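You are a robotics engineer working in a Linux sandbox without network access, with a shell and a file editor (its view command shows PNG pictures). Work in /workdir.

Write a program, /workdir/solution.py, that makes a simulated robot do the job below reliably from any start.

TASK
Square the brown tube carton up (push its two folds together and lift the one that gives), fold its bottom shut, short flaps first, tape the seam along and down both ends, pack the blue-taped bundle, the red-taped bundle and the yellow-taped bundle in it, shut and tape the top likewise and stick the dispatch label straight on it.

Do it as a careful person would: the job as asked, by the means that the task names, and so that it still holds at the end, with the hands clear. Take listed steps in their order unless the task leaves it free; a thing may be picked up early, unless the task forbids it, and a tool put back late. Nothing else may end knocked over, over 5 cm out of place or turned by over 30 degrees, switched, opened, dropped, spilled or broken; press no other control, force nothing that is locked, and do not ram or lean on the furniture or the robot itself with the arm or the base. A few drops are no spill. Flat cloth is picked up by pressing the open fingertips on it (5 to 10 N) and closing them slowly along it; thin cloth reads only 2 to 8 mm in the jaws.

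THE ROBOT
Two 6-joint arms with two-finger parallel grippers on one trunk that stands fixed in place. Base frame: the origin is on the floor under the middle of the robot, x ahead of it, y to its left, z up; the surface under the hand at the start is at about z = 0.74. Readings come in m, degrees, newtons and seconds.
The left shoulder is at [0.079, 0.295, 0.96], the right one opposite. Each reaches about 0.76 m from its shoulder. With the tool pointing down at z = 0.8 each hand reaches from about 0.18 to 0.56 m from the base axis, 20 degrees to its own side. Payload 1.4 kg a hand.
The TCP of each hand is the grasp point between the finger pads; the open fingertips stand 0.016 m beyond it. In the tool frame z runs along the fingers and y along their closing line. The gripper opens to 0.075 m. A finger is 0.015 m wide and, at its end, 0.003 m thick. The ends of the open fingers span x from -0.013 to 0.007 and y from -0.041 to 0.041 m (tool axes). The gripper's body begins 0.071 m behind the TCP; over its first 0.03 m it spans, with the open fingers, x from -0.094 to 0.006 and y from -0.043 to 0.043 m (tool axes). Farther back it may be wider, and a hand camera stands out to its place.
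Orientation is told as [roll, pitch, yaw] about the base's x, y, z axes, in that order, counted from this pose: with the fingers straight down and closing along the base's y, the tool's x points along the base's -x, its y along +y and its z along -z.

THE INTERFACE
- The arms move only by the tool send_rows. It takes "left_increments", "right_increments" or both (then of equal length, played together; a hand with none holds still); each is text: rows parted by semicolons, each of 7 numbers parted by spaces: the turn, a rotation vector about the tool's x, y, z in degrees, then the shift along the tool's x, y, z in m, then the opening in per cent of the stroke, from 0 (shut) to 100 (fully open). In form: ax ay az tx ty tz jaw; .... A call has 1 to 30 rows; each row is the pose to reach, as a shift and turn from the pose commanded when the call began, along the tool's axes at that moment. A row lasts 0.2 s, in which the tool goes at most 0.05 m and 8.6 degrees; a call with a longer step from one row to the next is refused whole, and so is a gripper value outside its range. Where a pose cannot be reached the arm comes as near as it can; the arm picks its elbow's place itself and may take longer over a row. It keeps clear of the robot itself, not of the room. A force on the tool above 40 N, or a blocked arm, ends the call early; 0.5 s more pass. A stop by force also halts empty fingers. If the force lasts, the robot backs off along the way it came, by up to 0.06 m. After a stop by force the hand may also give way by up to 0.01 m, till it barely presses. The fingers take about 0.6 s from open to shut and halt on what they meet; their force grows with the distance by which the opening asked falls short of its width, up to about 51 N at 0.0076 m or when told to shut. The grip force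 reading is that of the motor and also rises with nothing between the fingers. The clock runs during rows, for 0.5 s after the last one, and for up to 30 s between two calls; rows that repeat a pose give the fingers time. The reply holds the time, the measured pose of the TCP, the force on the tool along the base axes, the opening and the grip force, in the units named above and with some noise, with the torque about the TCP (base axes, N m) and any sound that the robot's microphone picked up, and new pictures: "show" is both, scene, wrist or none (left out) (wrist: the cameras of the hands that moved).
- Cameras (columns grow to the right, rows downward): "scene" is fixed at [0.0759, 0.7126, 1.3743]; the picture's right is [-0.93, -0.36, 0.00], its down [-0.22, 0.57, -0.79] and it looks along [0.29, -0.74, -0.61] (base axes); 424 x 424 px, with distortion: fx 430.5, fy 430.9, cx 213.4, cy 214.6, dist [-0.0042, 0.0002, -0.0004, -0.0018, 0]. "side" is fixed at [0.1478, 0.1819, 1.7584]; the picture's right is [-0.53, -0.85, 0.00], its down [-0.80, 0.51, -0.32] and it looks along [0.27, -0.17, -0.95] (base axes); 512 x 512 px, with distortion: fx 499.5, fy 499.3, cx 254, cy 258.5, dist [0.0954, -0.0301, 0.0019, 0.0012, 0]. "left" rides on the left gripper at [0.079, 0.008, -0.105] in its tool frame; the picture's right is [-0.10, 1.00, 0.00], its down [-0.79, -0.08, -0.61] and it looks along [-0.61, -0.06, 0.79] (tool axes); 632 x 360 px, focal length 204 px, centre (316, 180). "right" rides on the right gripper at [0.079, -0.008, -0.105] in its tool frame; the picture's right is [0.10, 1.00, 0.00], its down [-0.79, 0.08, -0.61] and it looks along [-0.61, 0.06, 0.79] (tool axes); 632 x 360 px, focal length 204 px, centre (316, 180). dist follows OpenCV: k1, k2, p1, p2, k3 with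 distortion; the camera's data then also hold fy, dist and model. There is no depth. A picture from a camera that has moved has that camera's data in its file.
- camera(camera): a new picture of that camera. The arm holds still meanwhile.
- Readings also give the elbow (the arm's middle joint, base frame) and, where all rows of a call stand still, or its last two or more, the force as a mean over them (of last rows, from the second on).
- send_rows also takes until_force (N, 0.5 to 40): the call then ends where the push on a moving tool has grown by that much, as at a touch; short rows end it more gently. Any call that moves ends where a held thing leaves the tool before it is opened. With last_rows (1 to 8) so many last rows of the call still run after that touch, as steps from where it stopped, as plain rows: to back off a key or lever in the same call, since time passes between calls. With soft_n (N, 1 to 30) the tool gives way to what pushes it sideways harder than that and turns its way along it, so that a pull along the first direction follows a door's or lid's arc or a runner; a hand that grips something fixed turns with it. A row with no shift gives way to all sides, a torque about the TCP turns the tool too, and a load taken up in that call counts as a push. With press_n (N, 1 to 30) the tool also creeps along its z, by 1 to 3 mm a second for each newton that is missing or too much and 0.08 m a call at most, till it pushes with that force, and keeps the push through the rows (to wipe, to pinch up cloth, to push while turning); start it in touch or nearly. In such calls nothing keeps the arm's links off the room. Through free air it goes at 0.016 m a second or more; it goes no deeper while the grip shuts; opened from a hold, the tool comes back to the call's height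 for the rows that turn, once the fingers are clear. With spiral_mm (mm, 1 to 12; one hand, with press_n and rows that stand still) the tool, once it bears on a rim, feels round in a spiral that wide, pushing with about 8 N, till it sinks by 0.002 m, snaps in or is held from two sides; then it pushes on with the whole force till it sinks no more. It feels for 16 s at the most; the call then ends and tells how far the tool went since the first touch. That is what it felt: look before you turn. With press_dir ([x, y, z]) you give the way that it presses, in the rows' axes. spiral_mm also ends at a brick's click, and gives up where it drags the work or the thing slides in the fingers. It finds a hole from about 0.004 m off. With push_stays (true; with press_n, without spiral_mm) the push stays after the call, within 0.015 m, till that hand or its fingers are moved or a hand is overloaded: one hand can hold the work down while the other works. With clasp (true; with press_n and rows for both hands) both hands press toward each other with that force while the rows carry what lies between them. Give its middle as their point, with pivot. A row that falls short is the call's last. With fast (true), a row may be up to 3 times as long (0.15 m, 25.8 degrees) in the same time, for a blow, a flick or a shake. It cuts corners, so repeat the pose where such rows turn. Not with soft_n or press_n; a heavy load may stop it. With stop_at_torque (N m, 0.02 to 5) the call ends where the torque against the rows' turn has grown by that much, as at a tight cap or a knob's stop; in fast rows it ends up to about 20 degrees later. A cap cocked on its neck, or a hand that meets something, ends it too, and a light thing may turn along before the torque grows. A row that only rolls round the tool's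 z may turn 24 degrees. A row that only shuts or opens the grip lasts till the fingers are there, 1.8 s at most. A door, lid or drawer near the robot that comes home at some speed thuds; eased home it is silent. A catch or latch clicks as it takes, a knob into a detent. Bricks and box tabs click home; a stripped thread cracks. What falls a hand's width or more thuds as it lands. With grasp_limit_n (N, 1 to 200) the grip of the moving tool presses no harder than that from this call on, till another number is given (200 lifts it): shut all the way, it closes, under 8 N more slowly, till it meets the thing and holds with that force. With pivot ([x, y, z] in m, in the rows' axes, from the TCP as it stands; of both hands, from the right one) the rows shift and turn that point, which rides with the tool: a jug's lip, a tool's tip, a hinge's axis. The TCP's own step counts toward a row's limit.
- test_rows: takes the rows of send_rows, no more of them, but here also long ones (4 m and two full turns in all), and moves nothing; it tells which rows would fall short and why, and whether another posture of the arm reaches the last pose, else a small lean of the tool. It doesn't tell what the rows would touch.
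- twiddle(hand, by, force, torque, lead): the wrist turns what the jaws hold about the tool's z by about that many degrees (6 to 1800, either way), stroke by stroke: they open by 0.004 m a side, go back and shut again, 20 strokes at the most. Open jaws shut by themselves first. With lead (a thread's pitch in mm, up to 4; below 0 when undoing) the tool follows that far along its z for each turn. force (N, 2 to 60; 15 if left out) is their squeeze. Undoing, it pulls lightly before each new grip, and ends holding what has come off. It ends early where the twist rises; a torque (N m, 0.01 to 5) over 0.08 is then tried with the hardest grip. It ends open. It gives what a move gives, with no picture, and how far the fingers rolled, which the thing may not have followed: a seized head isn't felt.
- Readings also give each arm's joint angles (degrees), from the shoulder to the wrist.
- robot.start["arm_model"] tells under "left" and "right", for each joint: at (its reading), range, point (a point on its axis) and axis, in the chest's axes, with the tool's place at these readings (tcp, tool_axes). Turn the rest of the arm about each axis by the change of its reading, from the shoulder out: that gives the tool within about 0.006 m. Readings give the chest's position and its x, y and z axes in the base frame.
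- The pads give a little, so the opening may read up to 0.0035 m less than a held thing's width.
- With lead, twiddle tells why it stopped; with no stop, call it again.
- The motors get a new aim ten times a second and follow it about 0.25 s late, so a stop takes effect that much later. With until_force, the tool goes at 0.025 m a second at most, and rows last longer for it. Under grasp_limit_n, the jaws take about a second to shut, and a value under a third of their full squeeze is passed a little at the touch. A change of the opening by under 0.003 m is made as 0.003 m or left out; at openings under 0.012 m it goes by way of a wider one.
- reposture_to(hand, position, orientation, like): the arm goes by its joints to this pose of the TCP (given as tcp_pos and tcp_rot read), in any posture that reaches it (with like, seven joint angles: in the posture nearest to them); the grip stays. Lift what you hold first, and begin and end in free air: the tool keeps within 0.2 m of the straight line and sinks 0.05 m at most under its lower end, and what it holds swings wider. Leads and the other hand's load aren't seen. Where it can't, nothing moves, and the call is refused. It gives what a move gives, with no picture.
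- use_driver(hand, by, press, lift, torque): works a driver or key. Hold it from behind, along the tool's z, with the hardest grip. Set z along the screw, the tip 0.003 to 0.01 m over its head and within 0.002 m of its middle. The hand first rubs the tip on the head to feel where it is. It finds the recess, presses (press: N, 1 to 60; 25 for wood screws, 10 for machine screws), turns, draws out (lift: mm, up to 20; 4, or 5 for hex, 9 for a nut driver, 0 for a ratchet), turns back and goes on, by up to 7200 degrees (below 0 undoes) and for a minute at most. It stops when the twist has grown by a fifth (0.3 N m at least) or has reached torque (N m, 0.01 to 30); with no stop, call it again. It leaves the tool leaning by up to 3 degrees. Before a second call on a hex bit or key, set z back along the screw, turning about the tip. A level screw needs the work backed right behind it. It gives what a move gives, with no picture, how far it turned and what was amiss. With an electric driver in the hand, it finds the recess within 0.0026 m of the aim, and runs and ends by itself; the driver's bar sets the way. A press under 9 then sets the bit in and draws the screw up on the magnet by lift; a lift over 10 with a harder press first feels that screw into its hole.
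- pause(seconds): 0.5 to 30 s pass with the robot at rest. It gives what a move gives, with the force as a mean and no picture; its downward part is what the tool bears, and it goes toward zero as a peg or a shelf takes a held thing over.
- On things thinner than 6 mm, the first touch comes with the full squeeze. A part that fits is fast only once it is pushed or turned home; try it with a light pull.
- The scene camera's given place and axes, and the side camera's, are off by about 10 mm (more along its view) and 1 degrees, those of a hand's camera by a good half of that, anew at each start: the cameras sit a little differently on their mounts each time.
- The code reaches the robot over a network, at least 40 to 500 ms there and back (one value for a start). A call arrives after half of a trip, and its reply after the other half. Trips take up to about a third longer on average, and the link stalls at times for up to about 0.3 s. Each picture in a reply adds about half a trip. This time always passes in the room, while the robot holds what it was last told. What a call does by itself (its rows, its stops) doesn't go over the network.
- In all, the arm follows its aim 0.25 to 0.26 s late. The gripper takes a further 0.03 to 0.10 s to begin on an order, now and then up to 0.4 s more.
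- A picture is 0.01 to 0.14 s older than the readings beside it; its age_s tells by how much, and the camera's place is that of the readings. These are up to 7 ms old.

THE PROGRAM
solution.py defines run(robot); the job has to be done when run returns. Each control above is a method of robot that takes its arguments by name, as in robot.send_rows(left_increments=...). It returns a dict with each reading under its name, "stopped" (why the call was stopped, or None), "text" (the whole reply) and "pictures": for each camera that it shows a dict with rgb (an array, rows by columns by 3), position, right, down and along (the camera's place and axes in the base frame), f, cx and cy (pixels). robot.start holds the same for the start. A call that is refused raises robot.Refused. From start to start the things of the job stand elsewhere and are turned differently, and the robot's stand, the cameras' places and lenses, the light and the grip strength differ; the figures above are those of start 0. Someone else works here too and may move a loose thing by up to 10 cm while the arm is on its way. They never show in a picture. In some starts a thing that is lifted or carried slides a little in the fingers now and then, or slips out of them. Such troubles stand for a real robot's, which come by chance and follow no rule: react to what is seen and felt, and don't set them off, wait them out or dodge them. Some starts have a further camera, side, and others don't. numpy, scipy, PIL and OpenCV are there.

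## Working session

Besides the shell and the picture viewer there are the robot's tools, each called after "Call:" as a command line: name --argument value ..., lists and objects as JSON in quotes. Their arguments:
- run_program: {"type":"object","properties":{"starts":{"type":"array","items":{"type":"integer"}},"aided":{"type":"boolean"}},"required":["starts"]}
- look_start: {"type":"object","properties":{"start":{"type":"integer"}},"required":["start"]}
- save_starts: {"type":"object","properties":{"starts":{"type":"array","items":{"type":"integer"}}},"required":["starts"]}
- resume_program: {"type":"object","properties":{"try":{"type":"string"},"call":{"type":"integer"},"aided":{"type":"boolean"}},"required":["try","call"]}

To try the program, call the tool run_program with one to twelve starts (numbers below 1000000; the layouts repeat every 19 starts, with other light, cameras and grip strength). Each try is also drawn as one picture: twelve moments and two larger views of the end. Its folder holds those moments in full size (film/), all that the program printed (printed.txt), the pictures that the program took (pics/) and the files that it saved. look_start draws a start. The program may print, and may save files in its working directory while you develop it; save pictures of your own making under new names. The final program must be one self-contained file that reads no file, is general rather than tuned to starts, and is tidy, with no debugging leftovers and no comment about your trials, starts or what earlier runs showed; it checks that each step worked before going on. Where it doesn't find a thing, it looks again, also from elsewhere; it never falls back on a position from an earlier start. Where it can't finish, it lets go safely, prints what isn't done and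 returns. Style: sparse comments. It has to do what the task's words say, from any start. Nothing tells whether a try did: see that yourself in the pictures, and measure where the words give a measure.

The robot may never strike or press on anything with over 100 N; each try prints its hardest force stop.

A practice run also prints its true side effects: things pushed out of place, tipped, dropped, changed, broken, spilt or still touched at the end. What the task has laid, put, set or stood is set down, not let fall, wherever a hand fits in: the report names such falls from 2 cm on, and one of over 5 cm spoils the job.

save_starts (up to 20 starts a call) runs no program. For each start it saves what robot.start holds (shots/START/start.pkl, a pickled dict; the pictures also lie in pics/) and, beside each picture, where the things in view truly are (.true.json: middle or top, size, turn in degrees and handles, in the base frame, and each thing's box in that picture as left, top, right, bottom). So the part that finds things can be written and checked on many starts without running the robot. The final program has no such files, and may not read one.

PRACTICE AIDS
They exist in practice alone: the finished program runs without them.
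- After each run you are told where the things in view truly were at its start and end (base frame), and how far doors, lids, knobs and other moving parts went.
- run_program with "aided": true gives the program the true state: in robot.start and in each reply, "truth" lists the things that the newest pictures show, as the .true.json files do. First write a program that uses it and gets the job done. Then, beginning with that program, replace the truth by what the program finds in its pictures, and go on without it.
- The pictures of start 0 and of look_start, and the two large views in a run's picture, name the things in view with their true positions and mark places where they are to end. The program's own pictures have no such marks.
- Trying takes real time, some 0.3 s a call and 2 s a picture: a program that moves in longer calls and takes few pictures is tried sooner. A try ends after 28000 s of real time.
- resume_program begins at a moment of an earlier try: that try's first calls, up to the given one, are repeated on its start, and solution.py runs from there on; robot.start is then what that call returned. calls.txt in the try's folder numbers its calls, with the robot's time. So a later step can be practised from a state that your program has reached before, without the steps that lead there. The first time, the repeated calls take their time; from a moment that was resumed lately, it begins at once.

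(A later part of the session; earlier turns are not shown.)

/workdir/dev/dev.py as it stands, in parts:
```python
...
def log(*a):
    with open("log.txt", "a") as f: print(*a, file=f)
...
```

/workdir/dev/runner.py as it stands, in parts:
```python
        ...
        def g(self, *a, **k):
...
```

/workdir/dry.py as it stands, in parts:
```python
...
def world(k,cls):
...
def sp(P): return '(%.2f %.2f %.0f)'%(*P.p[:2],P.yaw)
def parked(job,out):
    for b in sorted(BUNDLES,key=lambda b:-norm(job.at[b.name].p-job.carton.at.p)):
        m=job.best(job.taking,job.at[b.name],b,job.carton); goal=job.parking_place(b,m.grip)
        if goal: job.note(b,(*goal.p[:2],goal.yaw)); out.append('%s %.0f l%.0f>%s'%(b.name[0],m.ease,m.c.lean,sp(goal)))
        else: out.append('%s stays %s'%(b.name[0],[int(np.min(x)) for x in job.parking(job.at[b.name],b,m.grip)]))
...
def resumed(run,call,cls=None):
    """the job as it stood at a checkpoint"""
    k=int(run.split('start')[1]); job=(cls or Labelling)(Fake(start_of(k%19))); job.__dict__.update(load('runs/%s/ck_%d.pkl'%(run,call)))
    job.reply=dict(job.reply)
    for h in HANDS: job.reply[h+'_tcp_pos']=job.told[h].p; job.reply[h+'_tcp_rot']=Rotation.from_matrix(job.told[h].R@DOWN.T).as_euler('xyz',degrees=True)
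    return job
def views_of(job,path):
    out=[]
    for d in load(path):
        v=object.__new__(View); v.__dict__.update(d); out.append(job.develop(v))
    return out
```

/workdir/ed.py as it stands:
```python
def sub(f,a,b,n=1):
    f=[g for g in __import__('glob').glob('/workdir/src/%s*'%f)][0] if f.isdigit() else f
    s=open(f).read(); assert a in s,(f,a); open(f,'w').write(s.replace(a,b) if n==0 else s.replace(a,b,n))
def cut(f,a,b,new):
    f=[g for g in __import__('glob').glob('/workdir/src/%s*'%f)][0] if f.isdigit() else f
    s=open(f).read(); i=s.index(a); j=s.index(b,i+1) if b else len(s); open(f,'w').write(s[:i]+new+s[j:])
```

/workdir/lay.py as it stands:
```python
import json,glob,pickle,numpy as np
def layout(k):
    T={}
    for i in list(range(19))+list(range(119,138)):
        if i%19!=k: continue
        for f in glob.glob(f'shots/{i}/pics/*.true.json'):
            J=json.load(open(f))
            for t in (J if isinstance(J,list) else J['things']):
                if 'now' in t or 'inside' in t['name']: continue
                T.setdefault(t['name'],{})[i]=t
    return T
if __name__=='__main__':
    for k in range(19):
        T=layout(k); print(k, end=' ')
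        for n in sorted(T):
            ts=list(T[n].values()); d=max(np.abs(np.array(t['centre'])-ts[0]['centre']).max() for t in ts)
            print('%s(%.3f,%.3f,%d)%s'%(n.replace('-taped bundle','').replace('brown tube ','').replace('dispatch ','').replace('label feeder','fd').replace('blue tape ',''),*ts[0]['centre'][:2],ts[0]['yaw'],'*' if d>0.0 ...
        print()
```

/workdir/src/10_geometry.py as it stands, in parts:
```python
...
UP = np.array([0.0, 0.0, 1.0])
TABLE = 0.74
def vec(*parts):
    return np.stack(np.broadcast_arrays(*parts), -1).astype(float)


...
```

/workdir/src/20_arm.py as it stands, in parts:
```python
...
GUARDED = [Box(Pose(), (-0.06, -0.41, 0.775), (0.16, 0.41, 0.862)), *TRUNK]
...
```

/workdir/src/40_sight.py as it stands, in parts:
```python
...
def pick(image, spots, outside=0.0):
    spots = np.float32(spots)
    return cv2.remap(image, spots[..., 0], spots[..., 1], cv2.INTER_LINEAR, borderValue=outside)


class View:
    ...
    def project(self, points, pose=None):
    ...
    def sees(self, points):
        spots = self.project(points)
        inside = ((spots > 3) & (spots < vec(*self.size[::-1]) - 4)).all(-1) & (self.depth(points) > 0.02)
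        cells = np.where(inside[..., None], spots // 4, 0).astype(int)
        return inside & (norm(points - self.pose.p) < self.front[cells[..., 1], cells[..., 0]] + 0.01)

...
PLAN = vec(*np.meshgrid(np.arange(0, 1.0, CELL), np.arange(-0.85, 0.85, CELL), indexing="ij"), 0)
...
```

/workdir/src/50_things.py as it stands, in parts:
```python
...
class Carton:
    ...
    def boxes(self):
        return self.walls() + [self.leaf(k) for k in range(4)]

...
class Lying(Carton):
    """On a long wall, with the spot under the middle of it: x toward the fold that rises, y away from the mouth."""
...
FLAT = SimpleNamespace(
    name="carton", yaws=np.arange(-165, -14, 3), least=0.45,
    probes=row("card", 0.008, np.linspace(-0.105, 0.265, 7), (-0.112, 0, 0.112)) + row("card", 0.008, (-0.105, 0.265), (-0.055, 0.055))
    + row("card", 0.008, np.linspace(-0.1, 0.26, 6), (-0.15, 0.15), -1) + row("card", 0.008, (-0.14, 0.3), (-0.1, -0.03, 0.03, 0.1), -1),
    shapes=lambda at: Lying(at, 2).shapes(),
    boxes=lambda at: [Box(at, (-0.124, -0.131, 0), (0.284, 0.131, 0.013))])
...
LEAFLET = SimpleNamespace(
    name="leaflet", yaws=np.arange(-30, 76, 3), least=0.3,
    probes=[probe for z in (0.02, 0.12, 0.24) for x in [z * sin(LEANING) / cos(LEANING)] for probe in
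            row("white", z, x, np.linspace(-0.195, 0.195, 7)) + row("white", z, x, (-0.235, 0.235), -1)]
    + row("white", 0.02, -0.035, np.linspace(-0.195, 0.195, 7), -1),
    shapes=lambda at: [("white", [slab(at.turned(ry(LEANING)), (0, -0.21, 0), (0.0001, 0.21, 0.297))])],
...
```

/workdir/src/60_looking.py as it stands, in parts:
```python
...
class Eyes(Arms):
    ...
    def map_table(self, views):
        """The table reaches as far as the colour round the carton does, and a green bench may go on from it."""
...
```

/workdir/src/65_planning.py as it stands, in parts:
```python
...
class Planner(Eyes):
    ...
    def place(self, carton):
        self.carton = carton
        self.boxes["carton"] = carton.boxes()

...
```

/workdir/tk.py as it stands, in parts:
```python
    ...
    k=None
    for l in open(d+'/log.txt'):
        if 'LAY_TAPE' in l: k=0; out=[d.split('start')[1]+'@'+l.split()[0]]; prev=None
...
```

View /workdir/v/a.png

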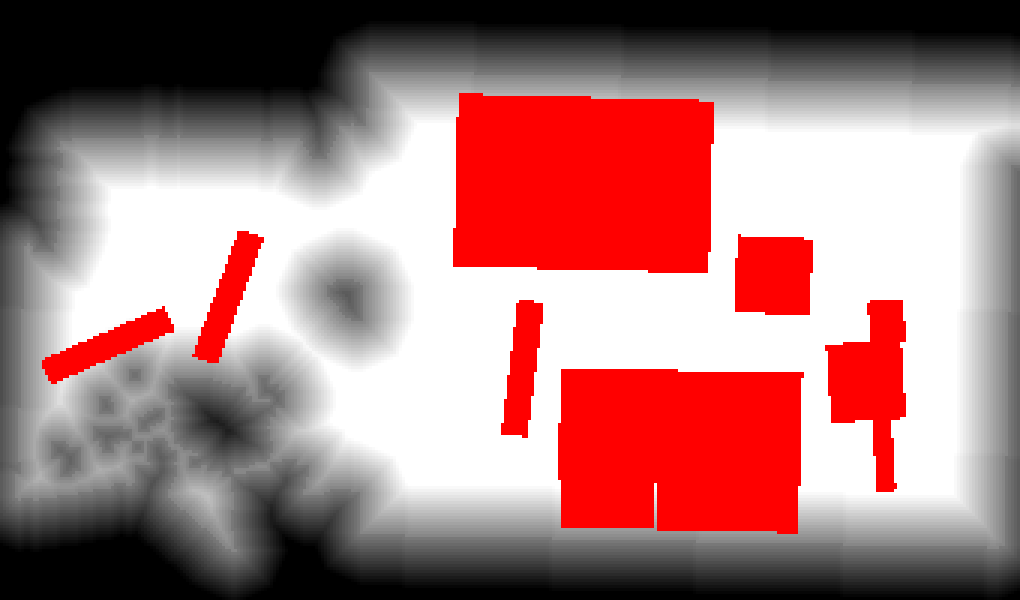

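```bash
cd /workdir && sed -n 1,75p src/40_sight.py; cat > t5.py <<'EOF'
from dry import *
job=resumed('145_start85',49); vs=views_of(job,'runs/145_start85/v_survey.pkl'); print(len(vs),[v.camera for v in vs])
cells=PLAN+UP*TABLE
ims=[]
pick_=[v for v in vs if v.sees(vec(0.28,0.5,TABLE)[None]).any()]
print([v.camera for v in pick_])
for v in pick_[-6:]:
    im=np.uint8(np.clip((v.raw*v.gain)[...,::-1],0,255)).copy()
    for p in v.project(vec(np.array([0.28,0.28,0.28]),np.array([0.45,0.55,0.65]),TABLE)): cv2.circle(im,tuple(np.round(p).astype(int)),4,(0,0,255),1)
    ims.append(cv2.resize(im,(560,320)))
while len(ims)<6: ims.append(0*ims[0])
cv2.imwrite('v/a.png',np.vstack([np.hstack(ims[:3]),np.hstack(ims[3:])]))
for v in pick_: print(v.camera,(pick(v.raw,v.project(vec(np.array([0.28,0.28,0.5]),np.array([0.47,0.6,0.6]),TABLE)))*v.gain).round().tolist())
EOF
./py t5.py
```

```text
# ---------------------------------------------------------------- sight

CARD_COLOUR = vec(166, 136, 98)
TINTS = {
    "card": lambda r, g, b, s: np.minimum((r - b) / s - 0.055, 0.33 - (r - b) / s) / 0.06,
    "white": lambda r, g, b, s: np.minimum((b - 125) / 50, (0.09 - np.abs(r - b) / s) / 0.03),
    "orange": lambda r, g, b, s: np.minimum((r - b) / s - 0.22, (r - g) / s - 0.085) / 0.05,
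    "red": lambda r, g, b, s: np.minimum((r - g) / s - 0.1, (r - g - 2.5 * (g - b)) / s - 0.02) / 0.05,
    "yellow": lambda r, g, b, s: np.minimum((g - b - 1.3 * (r - g)) / s - 0.025, (r - b) / s - 0.065) / 0.03,
    "green": lambda r, g, b, s: np.minimum((g - r) / s - 0.006, (g - b) / s + 0.004) / 0.016,
    "blue": lambda r, g, b, s: np.minimum(((b - r) / s - 0.075) / 0.06, (b - 95) / 30),
    "navy": lambda r, g, b, s: ((b - r) / s - 0.13) / 0.08,
}


def slab(pose, low, high):
    return pose @ np.array([(x, y, z) for x in (low[0], high[0]) for y in (low[1], high[1]) for z in (low[2], high[2])])


def drum(pose, radius, low, high, sides=20):
    turns = np.arange(sides) * 360 / sides
    return pose @ np.vstack([vec(radius * cos(turns), radius * sin(turns), z) for z in (low, high)])


def gripper_solids(width):
    """The gripper as its own camera sees it, in tool axes."""
    finger = np.array([(0.007, -0.002, 0.017), (-0.01, -0.002, 0.017), (0.007, 0.004, 0.017), (0.006, 0.013, -0.02),
                       (0.006, -0.002, -0.07), (0.006, 0.024, -0.058), (0.006, 0.02, -0.072), (-0.055, -0.002, -0.052)])
    return [(finger + vec(0, width / 2, 0)) * vec(1, side, 1) for side in (1, -1)] + [
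        slab(Pose(), (-0.09, -0.046, -0.12), (0.007, 0.046, -0.063))]


def pick(image, spots, outside=0.0):
    spots = np.float32(spots)
    return cv2.remap(image, spots[..., 0], spots[..., 1], cv2.INTER_LINEAR, borderValue=outside)


class View:
    """A picture, the place of its camera, and what hides things in it."""

    def __init__(self, camera, picture, readings, widths):
        self.camera, self.raw, self.readings, self.widths = camera, picture["rgb"], readings, widths
        u, _, v = np.linalg.svd(np.column_stack([picture["right"], picture["down"], picture["along"]]))
        self.pose = self.given = Pose(picture["position"], u @ v)
        self.mount = readings[camera].inv() @ self.given if camera in HANDS else None
        self.focal = vec(picture["f"], picture.get("fy", picture["f"]))
        self.centre = vec(picture["cx"], picture["cy"]) - 0.5
        self.dist = picture.get("dist")
        self.size = self.raw.shape[:2]

    def develop(self, gain, balls, boxes, solids):
        self.gain, self.tints = np.float32(gain), {}
        rows, columns = np.mgrid[1.5:self.size[0]:4, 1.5:self.size[1]:4]
        rays = unit(vec((columns - self.centre[0]) / self.focal[0], (rows - self.centre[1]) / self.focal[1], 1)) @ self.pose.R.T
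        offsets = balls[:, :3] - self.pose.p
        along = rays @ offsets.T
        front = np.where((along > 0) & (norm(offsets) ** 2 - along ** 2 < balls[:, 3] ** 2), along, 9).min(-1)
        for box in boxes:
            front = np.minimum(front, box.hit(self.pose.p, rays))
        front[self.paint(solids, 4) > 0] = 0
        self.front = cv2.erode(np.float32(front), np.ones((3, 3), np.uint8))

    def project(self, points, pose=None):
        pose = pose or self.pose
        local = (points - pose.p) @ pose.R
        xy = local[..., :2] / np.maximum(local[..., 2:], 0.005)
        if self.dist is not None:
            k1, k2, p1, p2, k3 = self.dist
            x, y = xy[..., 0], xy[..., 1]
            r = np.minimum(x * x + y * y, 0.7)
            grow = 1 + r * (k1 + r * (k2 + r * k3))
            xy = vec(x * grow + 2 * p1 * x * y + p2 * (r + 2 * x * x), y * grow + p1 * (r + 2 * y * y) + 2 * p2 * x * y)
        return xy * self.focal + self.centre
25 ['scene', 'side', 'left', 'left', 'left', 'left', 'left', 'left', 'left', 'left', 'left', 'scene', 'side', 'right', 'right', 'right', 'right', 'right', 'right', 'right', 'right', 'right', 'scene', 'side', 'left']
['scene', 'scene', 'right', 'scene', 'left']
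scene [[[148.0, 156.0, 131.0]], [[0.0, 0.0, 0.0]], [[0.0, 0.0, 0.0]]]
scene [[[148.0, 154.0, 128.0]], [[0.0, 0.0, 0.0]], [[0.0, 0.0, 0.0]]]
right [[[151.0, 159.0, 136.0]], [[91.0, 92.0, 81.0]], [[91.0, 103.0, 97.0]]]
scene [[[146.0, 152.0, 127.0]], [[0.0, 0.0, 0.0]], [[0.0, 0.0, 0.0]]]
left [[[146.0, 151.0, 125.0]], [[158.0, 164.0, 141.0]], [[76.0, 71.0, 65.0]]]
```

View /workdir/v/a.png

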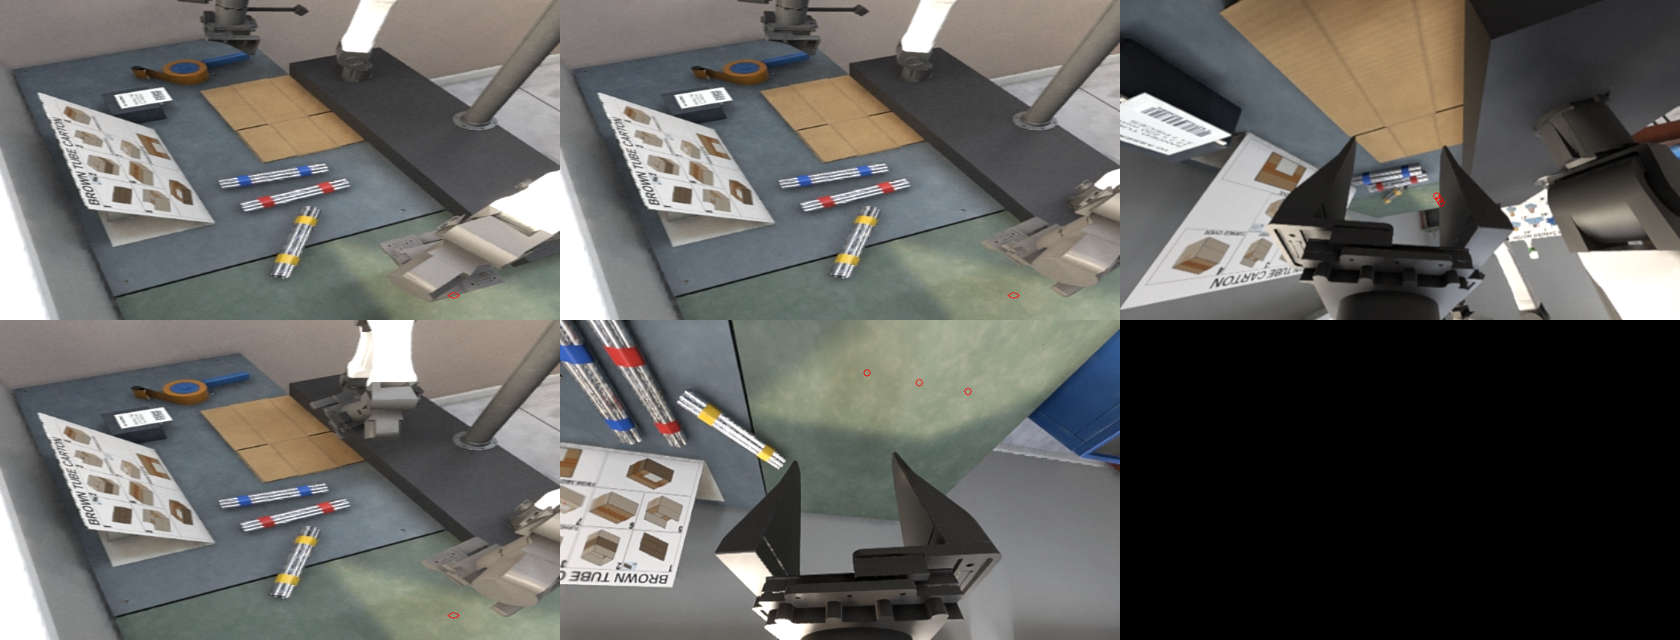

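```bash
cd /workdir && cat > e1.py <<'EOF'
from ed import *
sub('40','np.minimum((g - r) / s - 0.006, (g - b) / s + 0.004) / 0.016','np.minimum((2 * g - r - b) / s - 0.025, (g - np.maximum(r, b)) / s + 0.014) / 0.016')
EOF
python3 e1.py; cat > t5.py <<'EOF'
from dry import *
import glob,re
from multiprocessing import Pool
def one(d):
    run=d.split('/')[1]; k=int(run.split('start')[1])
    L=[l for l in open(d+'/log.txt') if '== clear_table' in l]
    if not L: return None
    job=resumed(run,int(L[0].split()[0])); job.boxes['trunk']=GUARDED; vs=views_of(job,d+'/v_survey.pkl'); old=job.footing
    job.boxes['carton']=FLAT.boxes(job.at['carton']); job.map_table(vs); w=world(k%19,Labelling)
    job.place(Lying(job.at['carton'],2)); out=[]; la=job.at.get('leaflet'); parked(job,out)
    f=np.hstack([old,job.footing]); im=np.uint8(np.clip(128+f*3000,0,255))[::-1,::-1].copy(); cv2.putText(im,str(k),(5,20),0,0.7,255,2)
    return '%d(%d) leaf %s true %s | %s'%(k,k%19,la and sp(la),sp(w.at['leaflet']),' '.join(re.sub(r' -?\d+ l-?\d+','',o) for o in out)), cv2.resize(im,None,fx=0.55,fy=0.55)
R=[r for r in Pool(2).map(one,sorted(glob.glob('runs/14[125]_start*'))) if r]
for t,_ in R: print(t)
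ims=[i for _,i in R]
while len(ims)%5: ims.append(0*ims[0])
cv2.imwrite('v/a.png',np.vstack([np.hstack(ims[i:i+5]) for i in range(0,len(ims),5)]))
EOF
./py t5.py
```

```text
35(16) leaf (0.71 -0.05 -2) true (0.72 0.00 0) | y>(0.41 0.66 -50) r>(0.37 0.58 -51) b>(0.30 0.54 -49)
36(17) leaf (0.63 0.00 -1) true (0.62 0.00 0) | y>(0.41 0.68 162) r>(0.40 0.59 -18) b>(0.40 0.51 -18)
37(18) leaf (0.57 -0.02 -2) true (0.57 -0.05 0) | r>(0.41 0.68 160) y>(0.40 0.59 -20) b>(0.39 0.51 -20)
38(0) leaf (0.56 0.08 -2) true (0.56 0.09 -2) | y>(0.41 0.68 -69) r>(0.35 0.62 111) b>(0.28 0.56 112)
39(1) leaf (0.58 0.03 -11) true (0.62 -0.05 0) | y>(0.41 0.68 -70) r>(0.34 0.63 110) b>(0.28 0.57 110)
40(2) leaf (0.63 -0.11 3) true (0.62 -0.10 0) | y>(0.53 0.31 -12) r>(0.36 0.28 -12) b>(0.49 0.19 -11)
41(3) leaf (0.53 0.47 42) true (0.53 0.47 43) | y stays [54, -53, 0] r>(0.32 0.75 173) b stays [190, 115, -76]
45(7) leaf (0.71 0.01 -4) true (0.72 0.00 0) | y>(0.41 0.68 161) r>(0.41 0.59 -19) b>(0.39 0.51 -19)
46(8) leaf (0.57 0.11 1) true (0.58 0.11 0) | y>(0.41 0.67 -65) r>(0.34 0.61 115) b>(0.28 0.56 115)
47(9) leaf (0.54 -0.13 -2) true (0.55 -0.12 -1) | y>(0.41 0.67 -56) r>(0.36 0.59 -56) b>(0.28 0.56 119)
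49(11) leaf (0.53 0.43 47) true (0.54 0.42 45) | y>(0.34 0.74 168) r>(0.31 0.57 72) b>(0.23 0.58 72)
52(14) leaf (0.56 0.03 1) true (0.56 0.03 0) | y>(0.41 0.68 -66) r>(0.35 0.62 114) b>(0.29 0.56 115)
55(17) leaf (0.63 0.01 -0) true (0.62 0.00 0) | y>(0.41 0.68 -66) r>(0.35 0.61 115) b>(0.29 0.56 115)
57(0) leaf (0.57 0.07 -3) true (0.56 0.09 -2) | y>(0.41 0.68 -69) r>(0.34 0.63 111) b>(0.28 0.56 111)
58(1) leaf (0.59 0.04 -10) true (0.62 -0.05 0) | y>(0.52 0.41 -8) r>(0.35 0.37 -8) b>(0.47 0.29 -8)
59(2) leaf (0.63 -0.10 3) true (0.62 -0.10 0) | y>(0.41 0.68 -66) r>(0.35 0.62 -66) b>(0.29 0.56 114)
60(3) leaf (0.53 0.47 43) true (0.53 0.47 43) | y stays [62, -58, 0] r>(0.31 0.75 169) b stays [190, 112, -74]
65(8) leaf (0.57 0.12 1) true (0.58 0.11 0) | y>(0.41 0.67 -66) r>(0.34 0.62 114) b>(0.28 0.56 114)
66(9) leaf (0.72 -0.06 -0) true (0.55 -0.12 -1) | y>(0.41 0.68 159) r>(0.40 0.59 -21) b>(0.39 0.51 -21)
67(10) leaf (0.49 -0.03 4) true (0.51 -0.01 -2) | y>(0.41 0.68 -71) r>(0.35 0.63 -71) b>(0.28 0.57 109)
68(11) leaf (0.53 0.42 46) true (0.54 0.42 45) | y>(0.31 0.71 163) r>(0.28 0.58 -47) b>(0.22 0.53 133)
69(12) leaf (0.57 -0.09 -3) true (0.57 -0.10 -2) | y>(0.41 0.68 159) b>(0.41 0.59 -20) r>(0.39 0.51 -21)
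70(13) leaf (0.55 -0.12 -4) true (0.55 -0.12 -4) | y>(0.38 0.64 75) r>(0.31 0.68 75) b>(0.43 0.47 5)
71(14) leaf (0.56 0.03 0) true (0.56 0.03 0) | y>(0.41 0.68 -68) r>(0.35 0.62 112) b>(0.29 0.56 113)
76(0) leaf (0.57 0.07 -2) true (0.56 0.09 -2) | y>(0.41 0.68 159) r>(0.41 0.59 -20) b>(0.29 0.54 -36)
78(2) leaf (0.64 -0.11 2) true (0.62 -0.10 0) | y>(0.41 0.68 -68) r>(0.35 0.62 -67) b>(0.29 0.56 113)
79(3) leaf (0.53 0.47 41) true (0.53 0.47 43) | y stays [65, -57, 0] r>(0.32 0.75 170) b>(0.22 0.69 175)
81(5) leaf (0.74 0.00 -0) true (0.72 0.00 0) | y>(0.41 0.66 137) r>(0.38 0.58 -43) b>(0.30 0.54 139)
83(7) leaf (0.70 0.02 -4) true (0.72 0.00 0) | y>(0.41 0.68 113) r>(0.35 0.63 114) b>(0.28 0.56 114)
84(8) leaf (0.58 0.12 1) true (0.58 0.11 0) | y>(0.41 0.67 159) r>(0.40 0.58 -21) b>(0.39 0.50 -21)
85(9) leaf (0.55 -0.12 -2) true (0.55 -0.12 -1) | y>(0.41 0.67 -59) r>(0.36 0.60 121) b>(0.29 0.56 120)
86(10) leaf (0.79 0.26 -21) true (0.51 -0.01 -2) | y>(0.41 0.68 -70) r>(0.34 0.63 -70) b>(0.27 0.58 110)
87(11) leaf (0.53 0.43 45) true (0.54 0.42 45) | y>(0.34 0.74 171) r>(0.32 0.57 74) b>(0.24 0.58 73)
88(12) leaf (0.57 -0.09 -2) true (0.57 -0.10 -2) | y>(0.41 0.68 162) b>(0.41 0.59 -19) r>(0.40 0.51 -19)
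89(13) leaf (0.56 -0.11 -4) true (0.55 -0.12 -4) | y>(0.42 0.68 -70) r>(0.35 0.63 -70) b>(0.28 0.56 111)
90(14) leaf (0.56 0.03 0) true (0.56 0.03 0) | y>(0.40 0.64 99) r>(0.31 0.66 99) b>(0.43 0.47 1)
```

View /workdir/v/a.png

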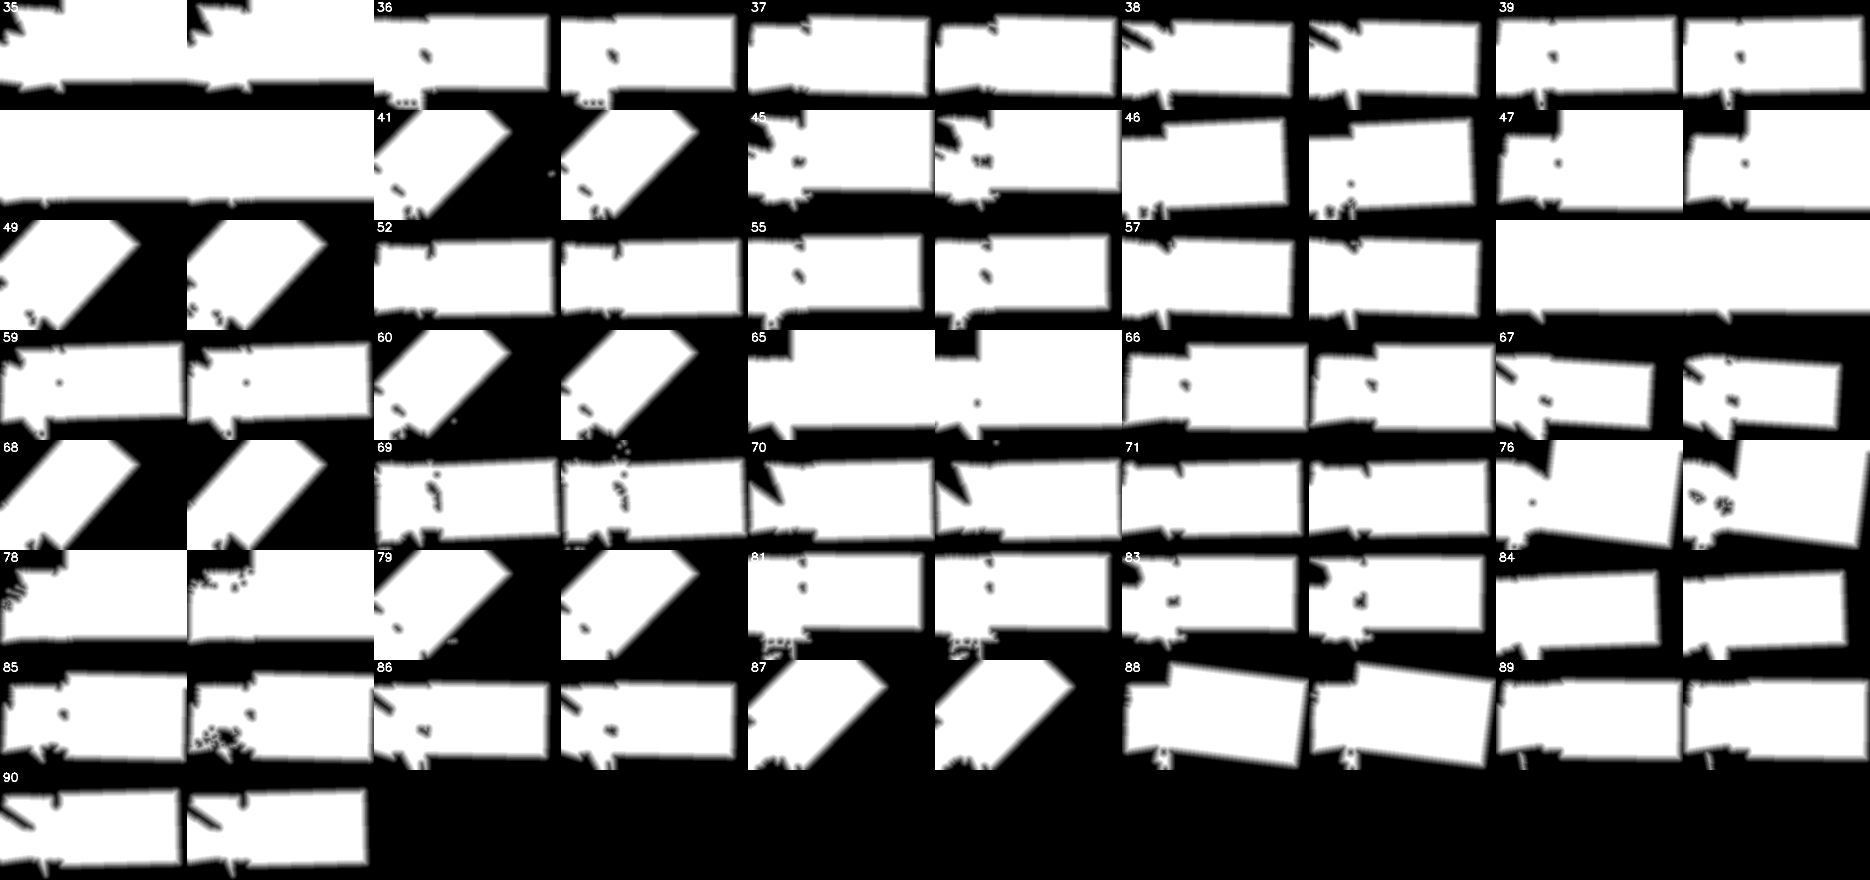

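```bash
cd /workdir && sed -n 75,226p src/40_sight.py; cat > t5.py <<'EOF'
from dry import *
ims=[]
for run in ('142_start66','145_start86'):
    d='runs/'+run; k=int(run.split('start')[1]); L=[l for l in open(d+'/log.txt') if '== clear_table' in l]
    job=resumed(run,int(L[0].split()[0])); vs=views_of(job,d+'/v_survey.pkl'); w=world(k%19,Labelling); print([v.camera[0] for v in vs], {c:g.round(2) for c,g in job.gain.items()})
    row_=[]
    for v in (vs[0],vs[1],vs[4],vs[16]):
        im=np.uint8(np.clip((v.raw*v.gain)[...,::-1],0,255)).copy()
        for at,col in ((job.at['leaflet'],(0,0,255)),(w.at['leaflet'],(0,255,0))):
            for p in LEAFLET.probes: cv2.circle(im,tuple(np.round(v.project(at@vec(*p[1:4]))).astype(int)),3,col,-1 if p[4]>0 else 1)
        row_.append(cv2.resize(im,(480,400)))
    ims.append(np.hstack(row_))
cv2.imwrite('v/a.png',np.vstack(ims))
EOF
./py t5.py
```

```text
        return xy * self.focal + self.centre

    def depth(self, points):
        return (points - self.pose.p) @ self.pose.R[:, 2]

    def sees(self, points):
        spots = self.project(points)
        inside = ((spots > 3) & (spots < vec(*self.size[::-1]) - 4)).all(-1) & (self.depth(points) > 0.02)
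        cells = np.where(inside[..., None], spots // 4, 0).astype(int)
        return inside & (norm(points - self.pose.p) < self.front[cells[..., 1], cells[..., 0]] + 0.01)

    def paint(self, solids, shrink=1):
        mask = np.zeros([math.ceil((n - (shrink - 1) / 2) / shrink) for n in self.size], np.uint8)
        for solid in solids:
            depth = self.depth(solid) - 0.01
            if (depth < 0).any():
                cuts = [a + (b - a) * da / (da - db) for a, da in zip(solid, depth) for b, db in zip(solid, depth) if da > 0 > db]
                solid = np.array([*solid[depth > 0], *cuts])
            if len(solid):
                spots = (self.project(solid) + 0.5) / shrink - 0.5
                cv2.fillConvexPoly(mask, cv2.convexHull(np.int32(spots * 16)), 1, shift=4)
        return mask

    def tint(self, colour):
        """For each pixel, how surely it has that colour."""
        if colour not in self.tints:
            r, g, b = np.moveaxis(cv2.GaussianBlur(self.raw * self.gain, (0, 0), 0.7), -1, 0)
            self.tints[colour] = np.uint8(255 * np.clip(TINTS.get(colour, colour)(r, g, b, r + g + b + 30), 0, 1))
        return self.tints[colour] / np.float32(255)


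def evidence(views, colour, points):
    """For an array of points, from -1 to 1: how surely the cameras see that colour there."""
    total = weights = 0
    for view in views:
        rays = points - view.pose.p
        weight = view.sees(points) * np.abs(rays[..., 2]) / norm(rays) ** 3
        total = total + weight * (2 * pick(view.tint(colour), view.project(points)) - 1)
        weights = weights + weight
    return total / (weights + 0.05)


CELL = 0.005
PLAN = vec(*np.meshgrid(np.arange(0, 1.0, CELL), np.arange(-0.85, 0.85, CELL), indexing="ij"), 0)


def find(views, probes, yaws, allowed=True):
    """The place on the table, and its score, where some probes (colour, x, y, z, weight) fit best."""
    pad, (rows, columns) = 80, PLAN.shape[:2]
    maps = {key: np.pad(np.float32(evidence(views, key[0], PLAN + UP * (TABLE + key[1]))), pad)
            for key in {(colour, z) for colour, _, _, z, _ in probes}}
    best = (-np.inf, None)
    for yaw in yaws:
        total = np.where(allowed, np.zeros((rows, columns), np.float32), -np.inf)
        for colour, x, y, z, weight in probes:
            i, j = np.round(rz(yaw)[:2, :2] @ (x, y) / CELL).astype(int) + pad
            total += weight * maps[colour, z][i:i + rows, j:j + columns]
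        total = cv2.blur(np.maximum(total, -1000), (3, 3))
        if total.max() > best[0]:
            best = total.max(), (*PLAN[np.unravel_index(total.argmax(), total.shape)][:2], yaw)
    return np.array(best[1]), best[0] / sum(abs(probe[4]) for probe in probes)


def outline(view, solids, step=4.0):
    """Points on the outline of some convex solids: two corners, the share between them, and the outward normal."""
    first, found = 0, []
    for solid in solids:
        spots, ahead = view.project(solid), np.flatnonzero(view.depth(solid) > 0.012)
        if len(ahead) > 2:
            hull = ahead[cv2.convexHull(np.float32(spots[ahead]), returnPoints=False).ravel()]
            for i, j in zip(hull, np.roll(hull, -1)):
                along = spots[j] - spots[i]
                length = math.hypot(*along)
                count = min(int(length / step + 0.6), 100)
                found += [(first + i, first + j, (k + 0.5) / count, along[1] / length, -along[0] / length) for k in range(count)]
        first += len(solid)
    found = np.array(found).reshape(-1, 5)
    if not len(found):
        return found
    points = between(np.vstack(solids), found)
    covered = pick(view.paint(solids), (view.project(points) + 2.5 * found[:, 3:])[None])[0] > 0
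    return found[view.sees(points) & ~covered]


def between(corners, samples):
    a, b = corners[samples[:, 0].astype(int)], corners[samples[:, 1].astype(int)]
    return a + samples[:, 2:3] * (b - a)


def seek(view, colour, spots, normals, reach):
    """How far along each normal the colour ends, and how clearly."""
    t = np.arange(-reach - 3, reach + 3.01, 0.5)
    profile = pick(view.tint(colour), spots[:, None] + t[:, None] * normals[:, None], np.nan)
    side = 6 if reach > 5 else 4
    step = np.nan_to_num(cv2.filter2D(profile, -1, np.float32([[1] * side + [0] + [-1] * side]) / side)[:, 6:-6])
    best = (step * (1 - 0.3 * (t[6:-6] / reach) ** 2)).argmax(1)
    shift, clear = t[6:-6][best], step[np.arange(len(best)), best]
    t = np.arange(-2.5, 2.51, 0.5)
    colours = pick(view.raw, spots[:, None] + (shift[:, None] + t)[..., None] * normals[:, None]) * view.gain
    inner, outer = colours[:, :2].mean(1), colours[:, -2:].mean(1)
    share = np.einsum("ntc,nc->nt", colours - outer[:, None], inner - outer) / (((inner - outer) ** 2).sum(1)[:, None] + 1)
    return shift + 0.5 * (np.clip(share, 0, 1).sum(1) - len(t) / 2), clear


def adjust(model, start, spread, views, reaches=(16, 8, 4, 3), cameras=None, usual=None, finest=0.0):
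    """Fits a model's outlines to pictures. model(values) gives (colour, solids) pairs, cameras(values) the views' poses.

    Misses count in pixels, but close to a camera in no finer steps than the finest length."""
    spread = np.array(spread, float)
    start, x = (np.array(start, float), np.zeros(len(start))) if usual is None else (usual, (start - usual) / spread)
    poses_at = lambda x: cameras(start + x * spread) if cameras else [view.pose for view in views]
    for reach in reaches:
        marks, tried = [], np.zeros(len(views))
        shapes = model(start + x * spread)
        for k, (view, pose) in enumerate(zip(views, poses_at(x))):
            view.pose = pose
            for n, (colour, solids) in enumerate(shapes):
                samples = outline(view, solids)
                if len(samples):
                    points = between(np.vstack(solids), samples)
                    spots, grain = view.project(points), np.maximum(1, finest * view.focal[0] / view.depth(points))[:, None]
                    shift, clear = seek(view, colour, spots, samples[:, 3:] * grain, reach)
                    samples[:, 3:] /= grain
                    marks.append((k, n, samples[clear > 0.4], ((spots * samples[:, 3:]).sum(1) + shift)[clear > 0.4]))
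                    tried[k] += len(samples)

        def misses(x):
            corners, poses = [np.vstack(solids) for _, solids in model(start + x * spread)], poses_at(x)
            return np.concatenate([np.zeros(0)] + [(views[k].project(between(corners[n], samples), poses[k]) * samples[:, 3:]).sum(1)
                                                   - edge for k, n, samples, edge in marks])

        miss = misses(x)
        slope = np.column_stack([(misses(x + d) - miss) / 0.001 for d in 0.001 * np.eye(len(x))])
        change = np.zeros(len(x))
        for scale in np.geomspace(reach, max(reach / 6, 1.0), 8):
            weight = 1 / (1 + ((miss + slope @ change) / scale) ** 2) ** 2 / (3 * scale) ** 2
            normal = slope.T @ (slope * weight[:, None]) + np.eye(len(x))
            change = -np.linalg.solve(normal, slope.T @ (weight * miss) + x)
        x = x + change
    owners = np.array([k for k, _, samples, _ in marks for _ in samples], int)
    matched = np.bincount(owners[np.abs(misses(x)) < 2.5], minlength=len(views))
    return SimpleNamespace(values=start + x * spread, doubt=np.sqrt(np.diag(np.linalg.inv(normal))) * spread,
                           matched=matched.sum(), share=matched.sum() / max(tried.sum(), 1), shares=(matched + 3) / (tried + 4))


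def overlap(views, colour, solids):
    """How much more of a model's silhouette lies on its colour than off it."""
    total = 0.0
    for view in views:
        shown = view.front > norm(np.vstack(solids).mean(0) - view.pose.p)
        total += ((2 * view.tint(colour)[1::4, 1::4][:len(shown), :shown.shape[1]] - 1) * shown * view.paint(solids, 4)).sum()
    return total
['s', 's', 'l', 'l', 'l', 'l', 'l', 'l', 'l', 'l', 'l', 's', 's', 'r', 'r', 'r', 'r', 'r', 'r', 'r', 'r', 'r', 's', 's', 'l'] {'scene': array([0.98, 0.96, 1.  ]), 'right': array([0.78, 0.78, 0.78]), 'left': array([0.81, 0.81, 0.82]), 'side': array([1.09, 1.11, 1.13])}
['s', 's', 'l', 'l', 'l', 'l', 'l', 'l', 'l', 'l', 'l', 's', 's', 'r', 'r', 'r', 'r', 'r', 'r', 'r', 'r', 'r', 's', 's', 'l'] {'scene': array([1.18, 1.26, 1.26]), 'right': array([1.01, 1.03, 1.01]), 'left': array([1.01, 1.04, 1.04]), 'side': array([1.  , 1.  , 0.97])}
```

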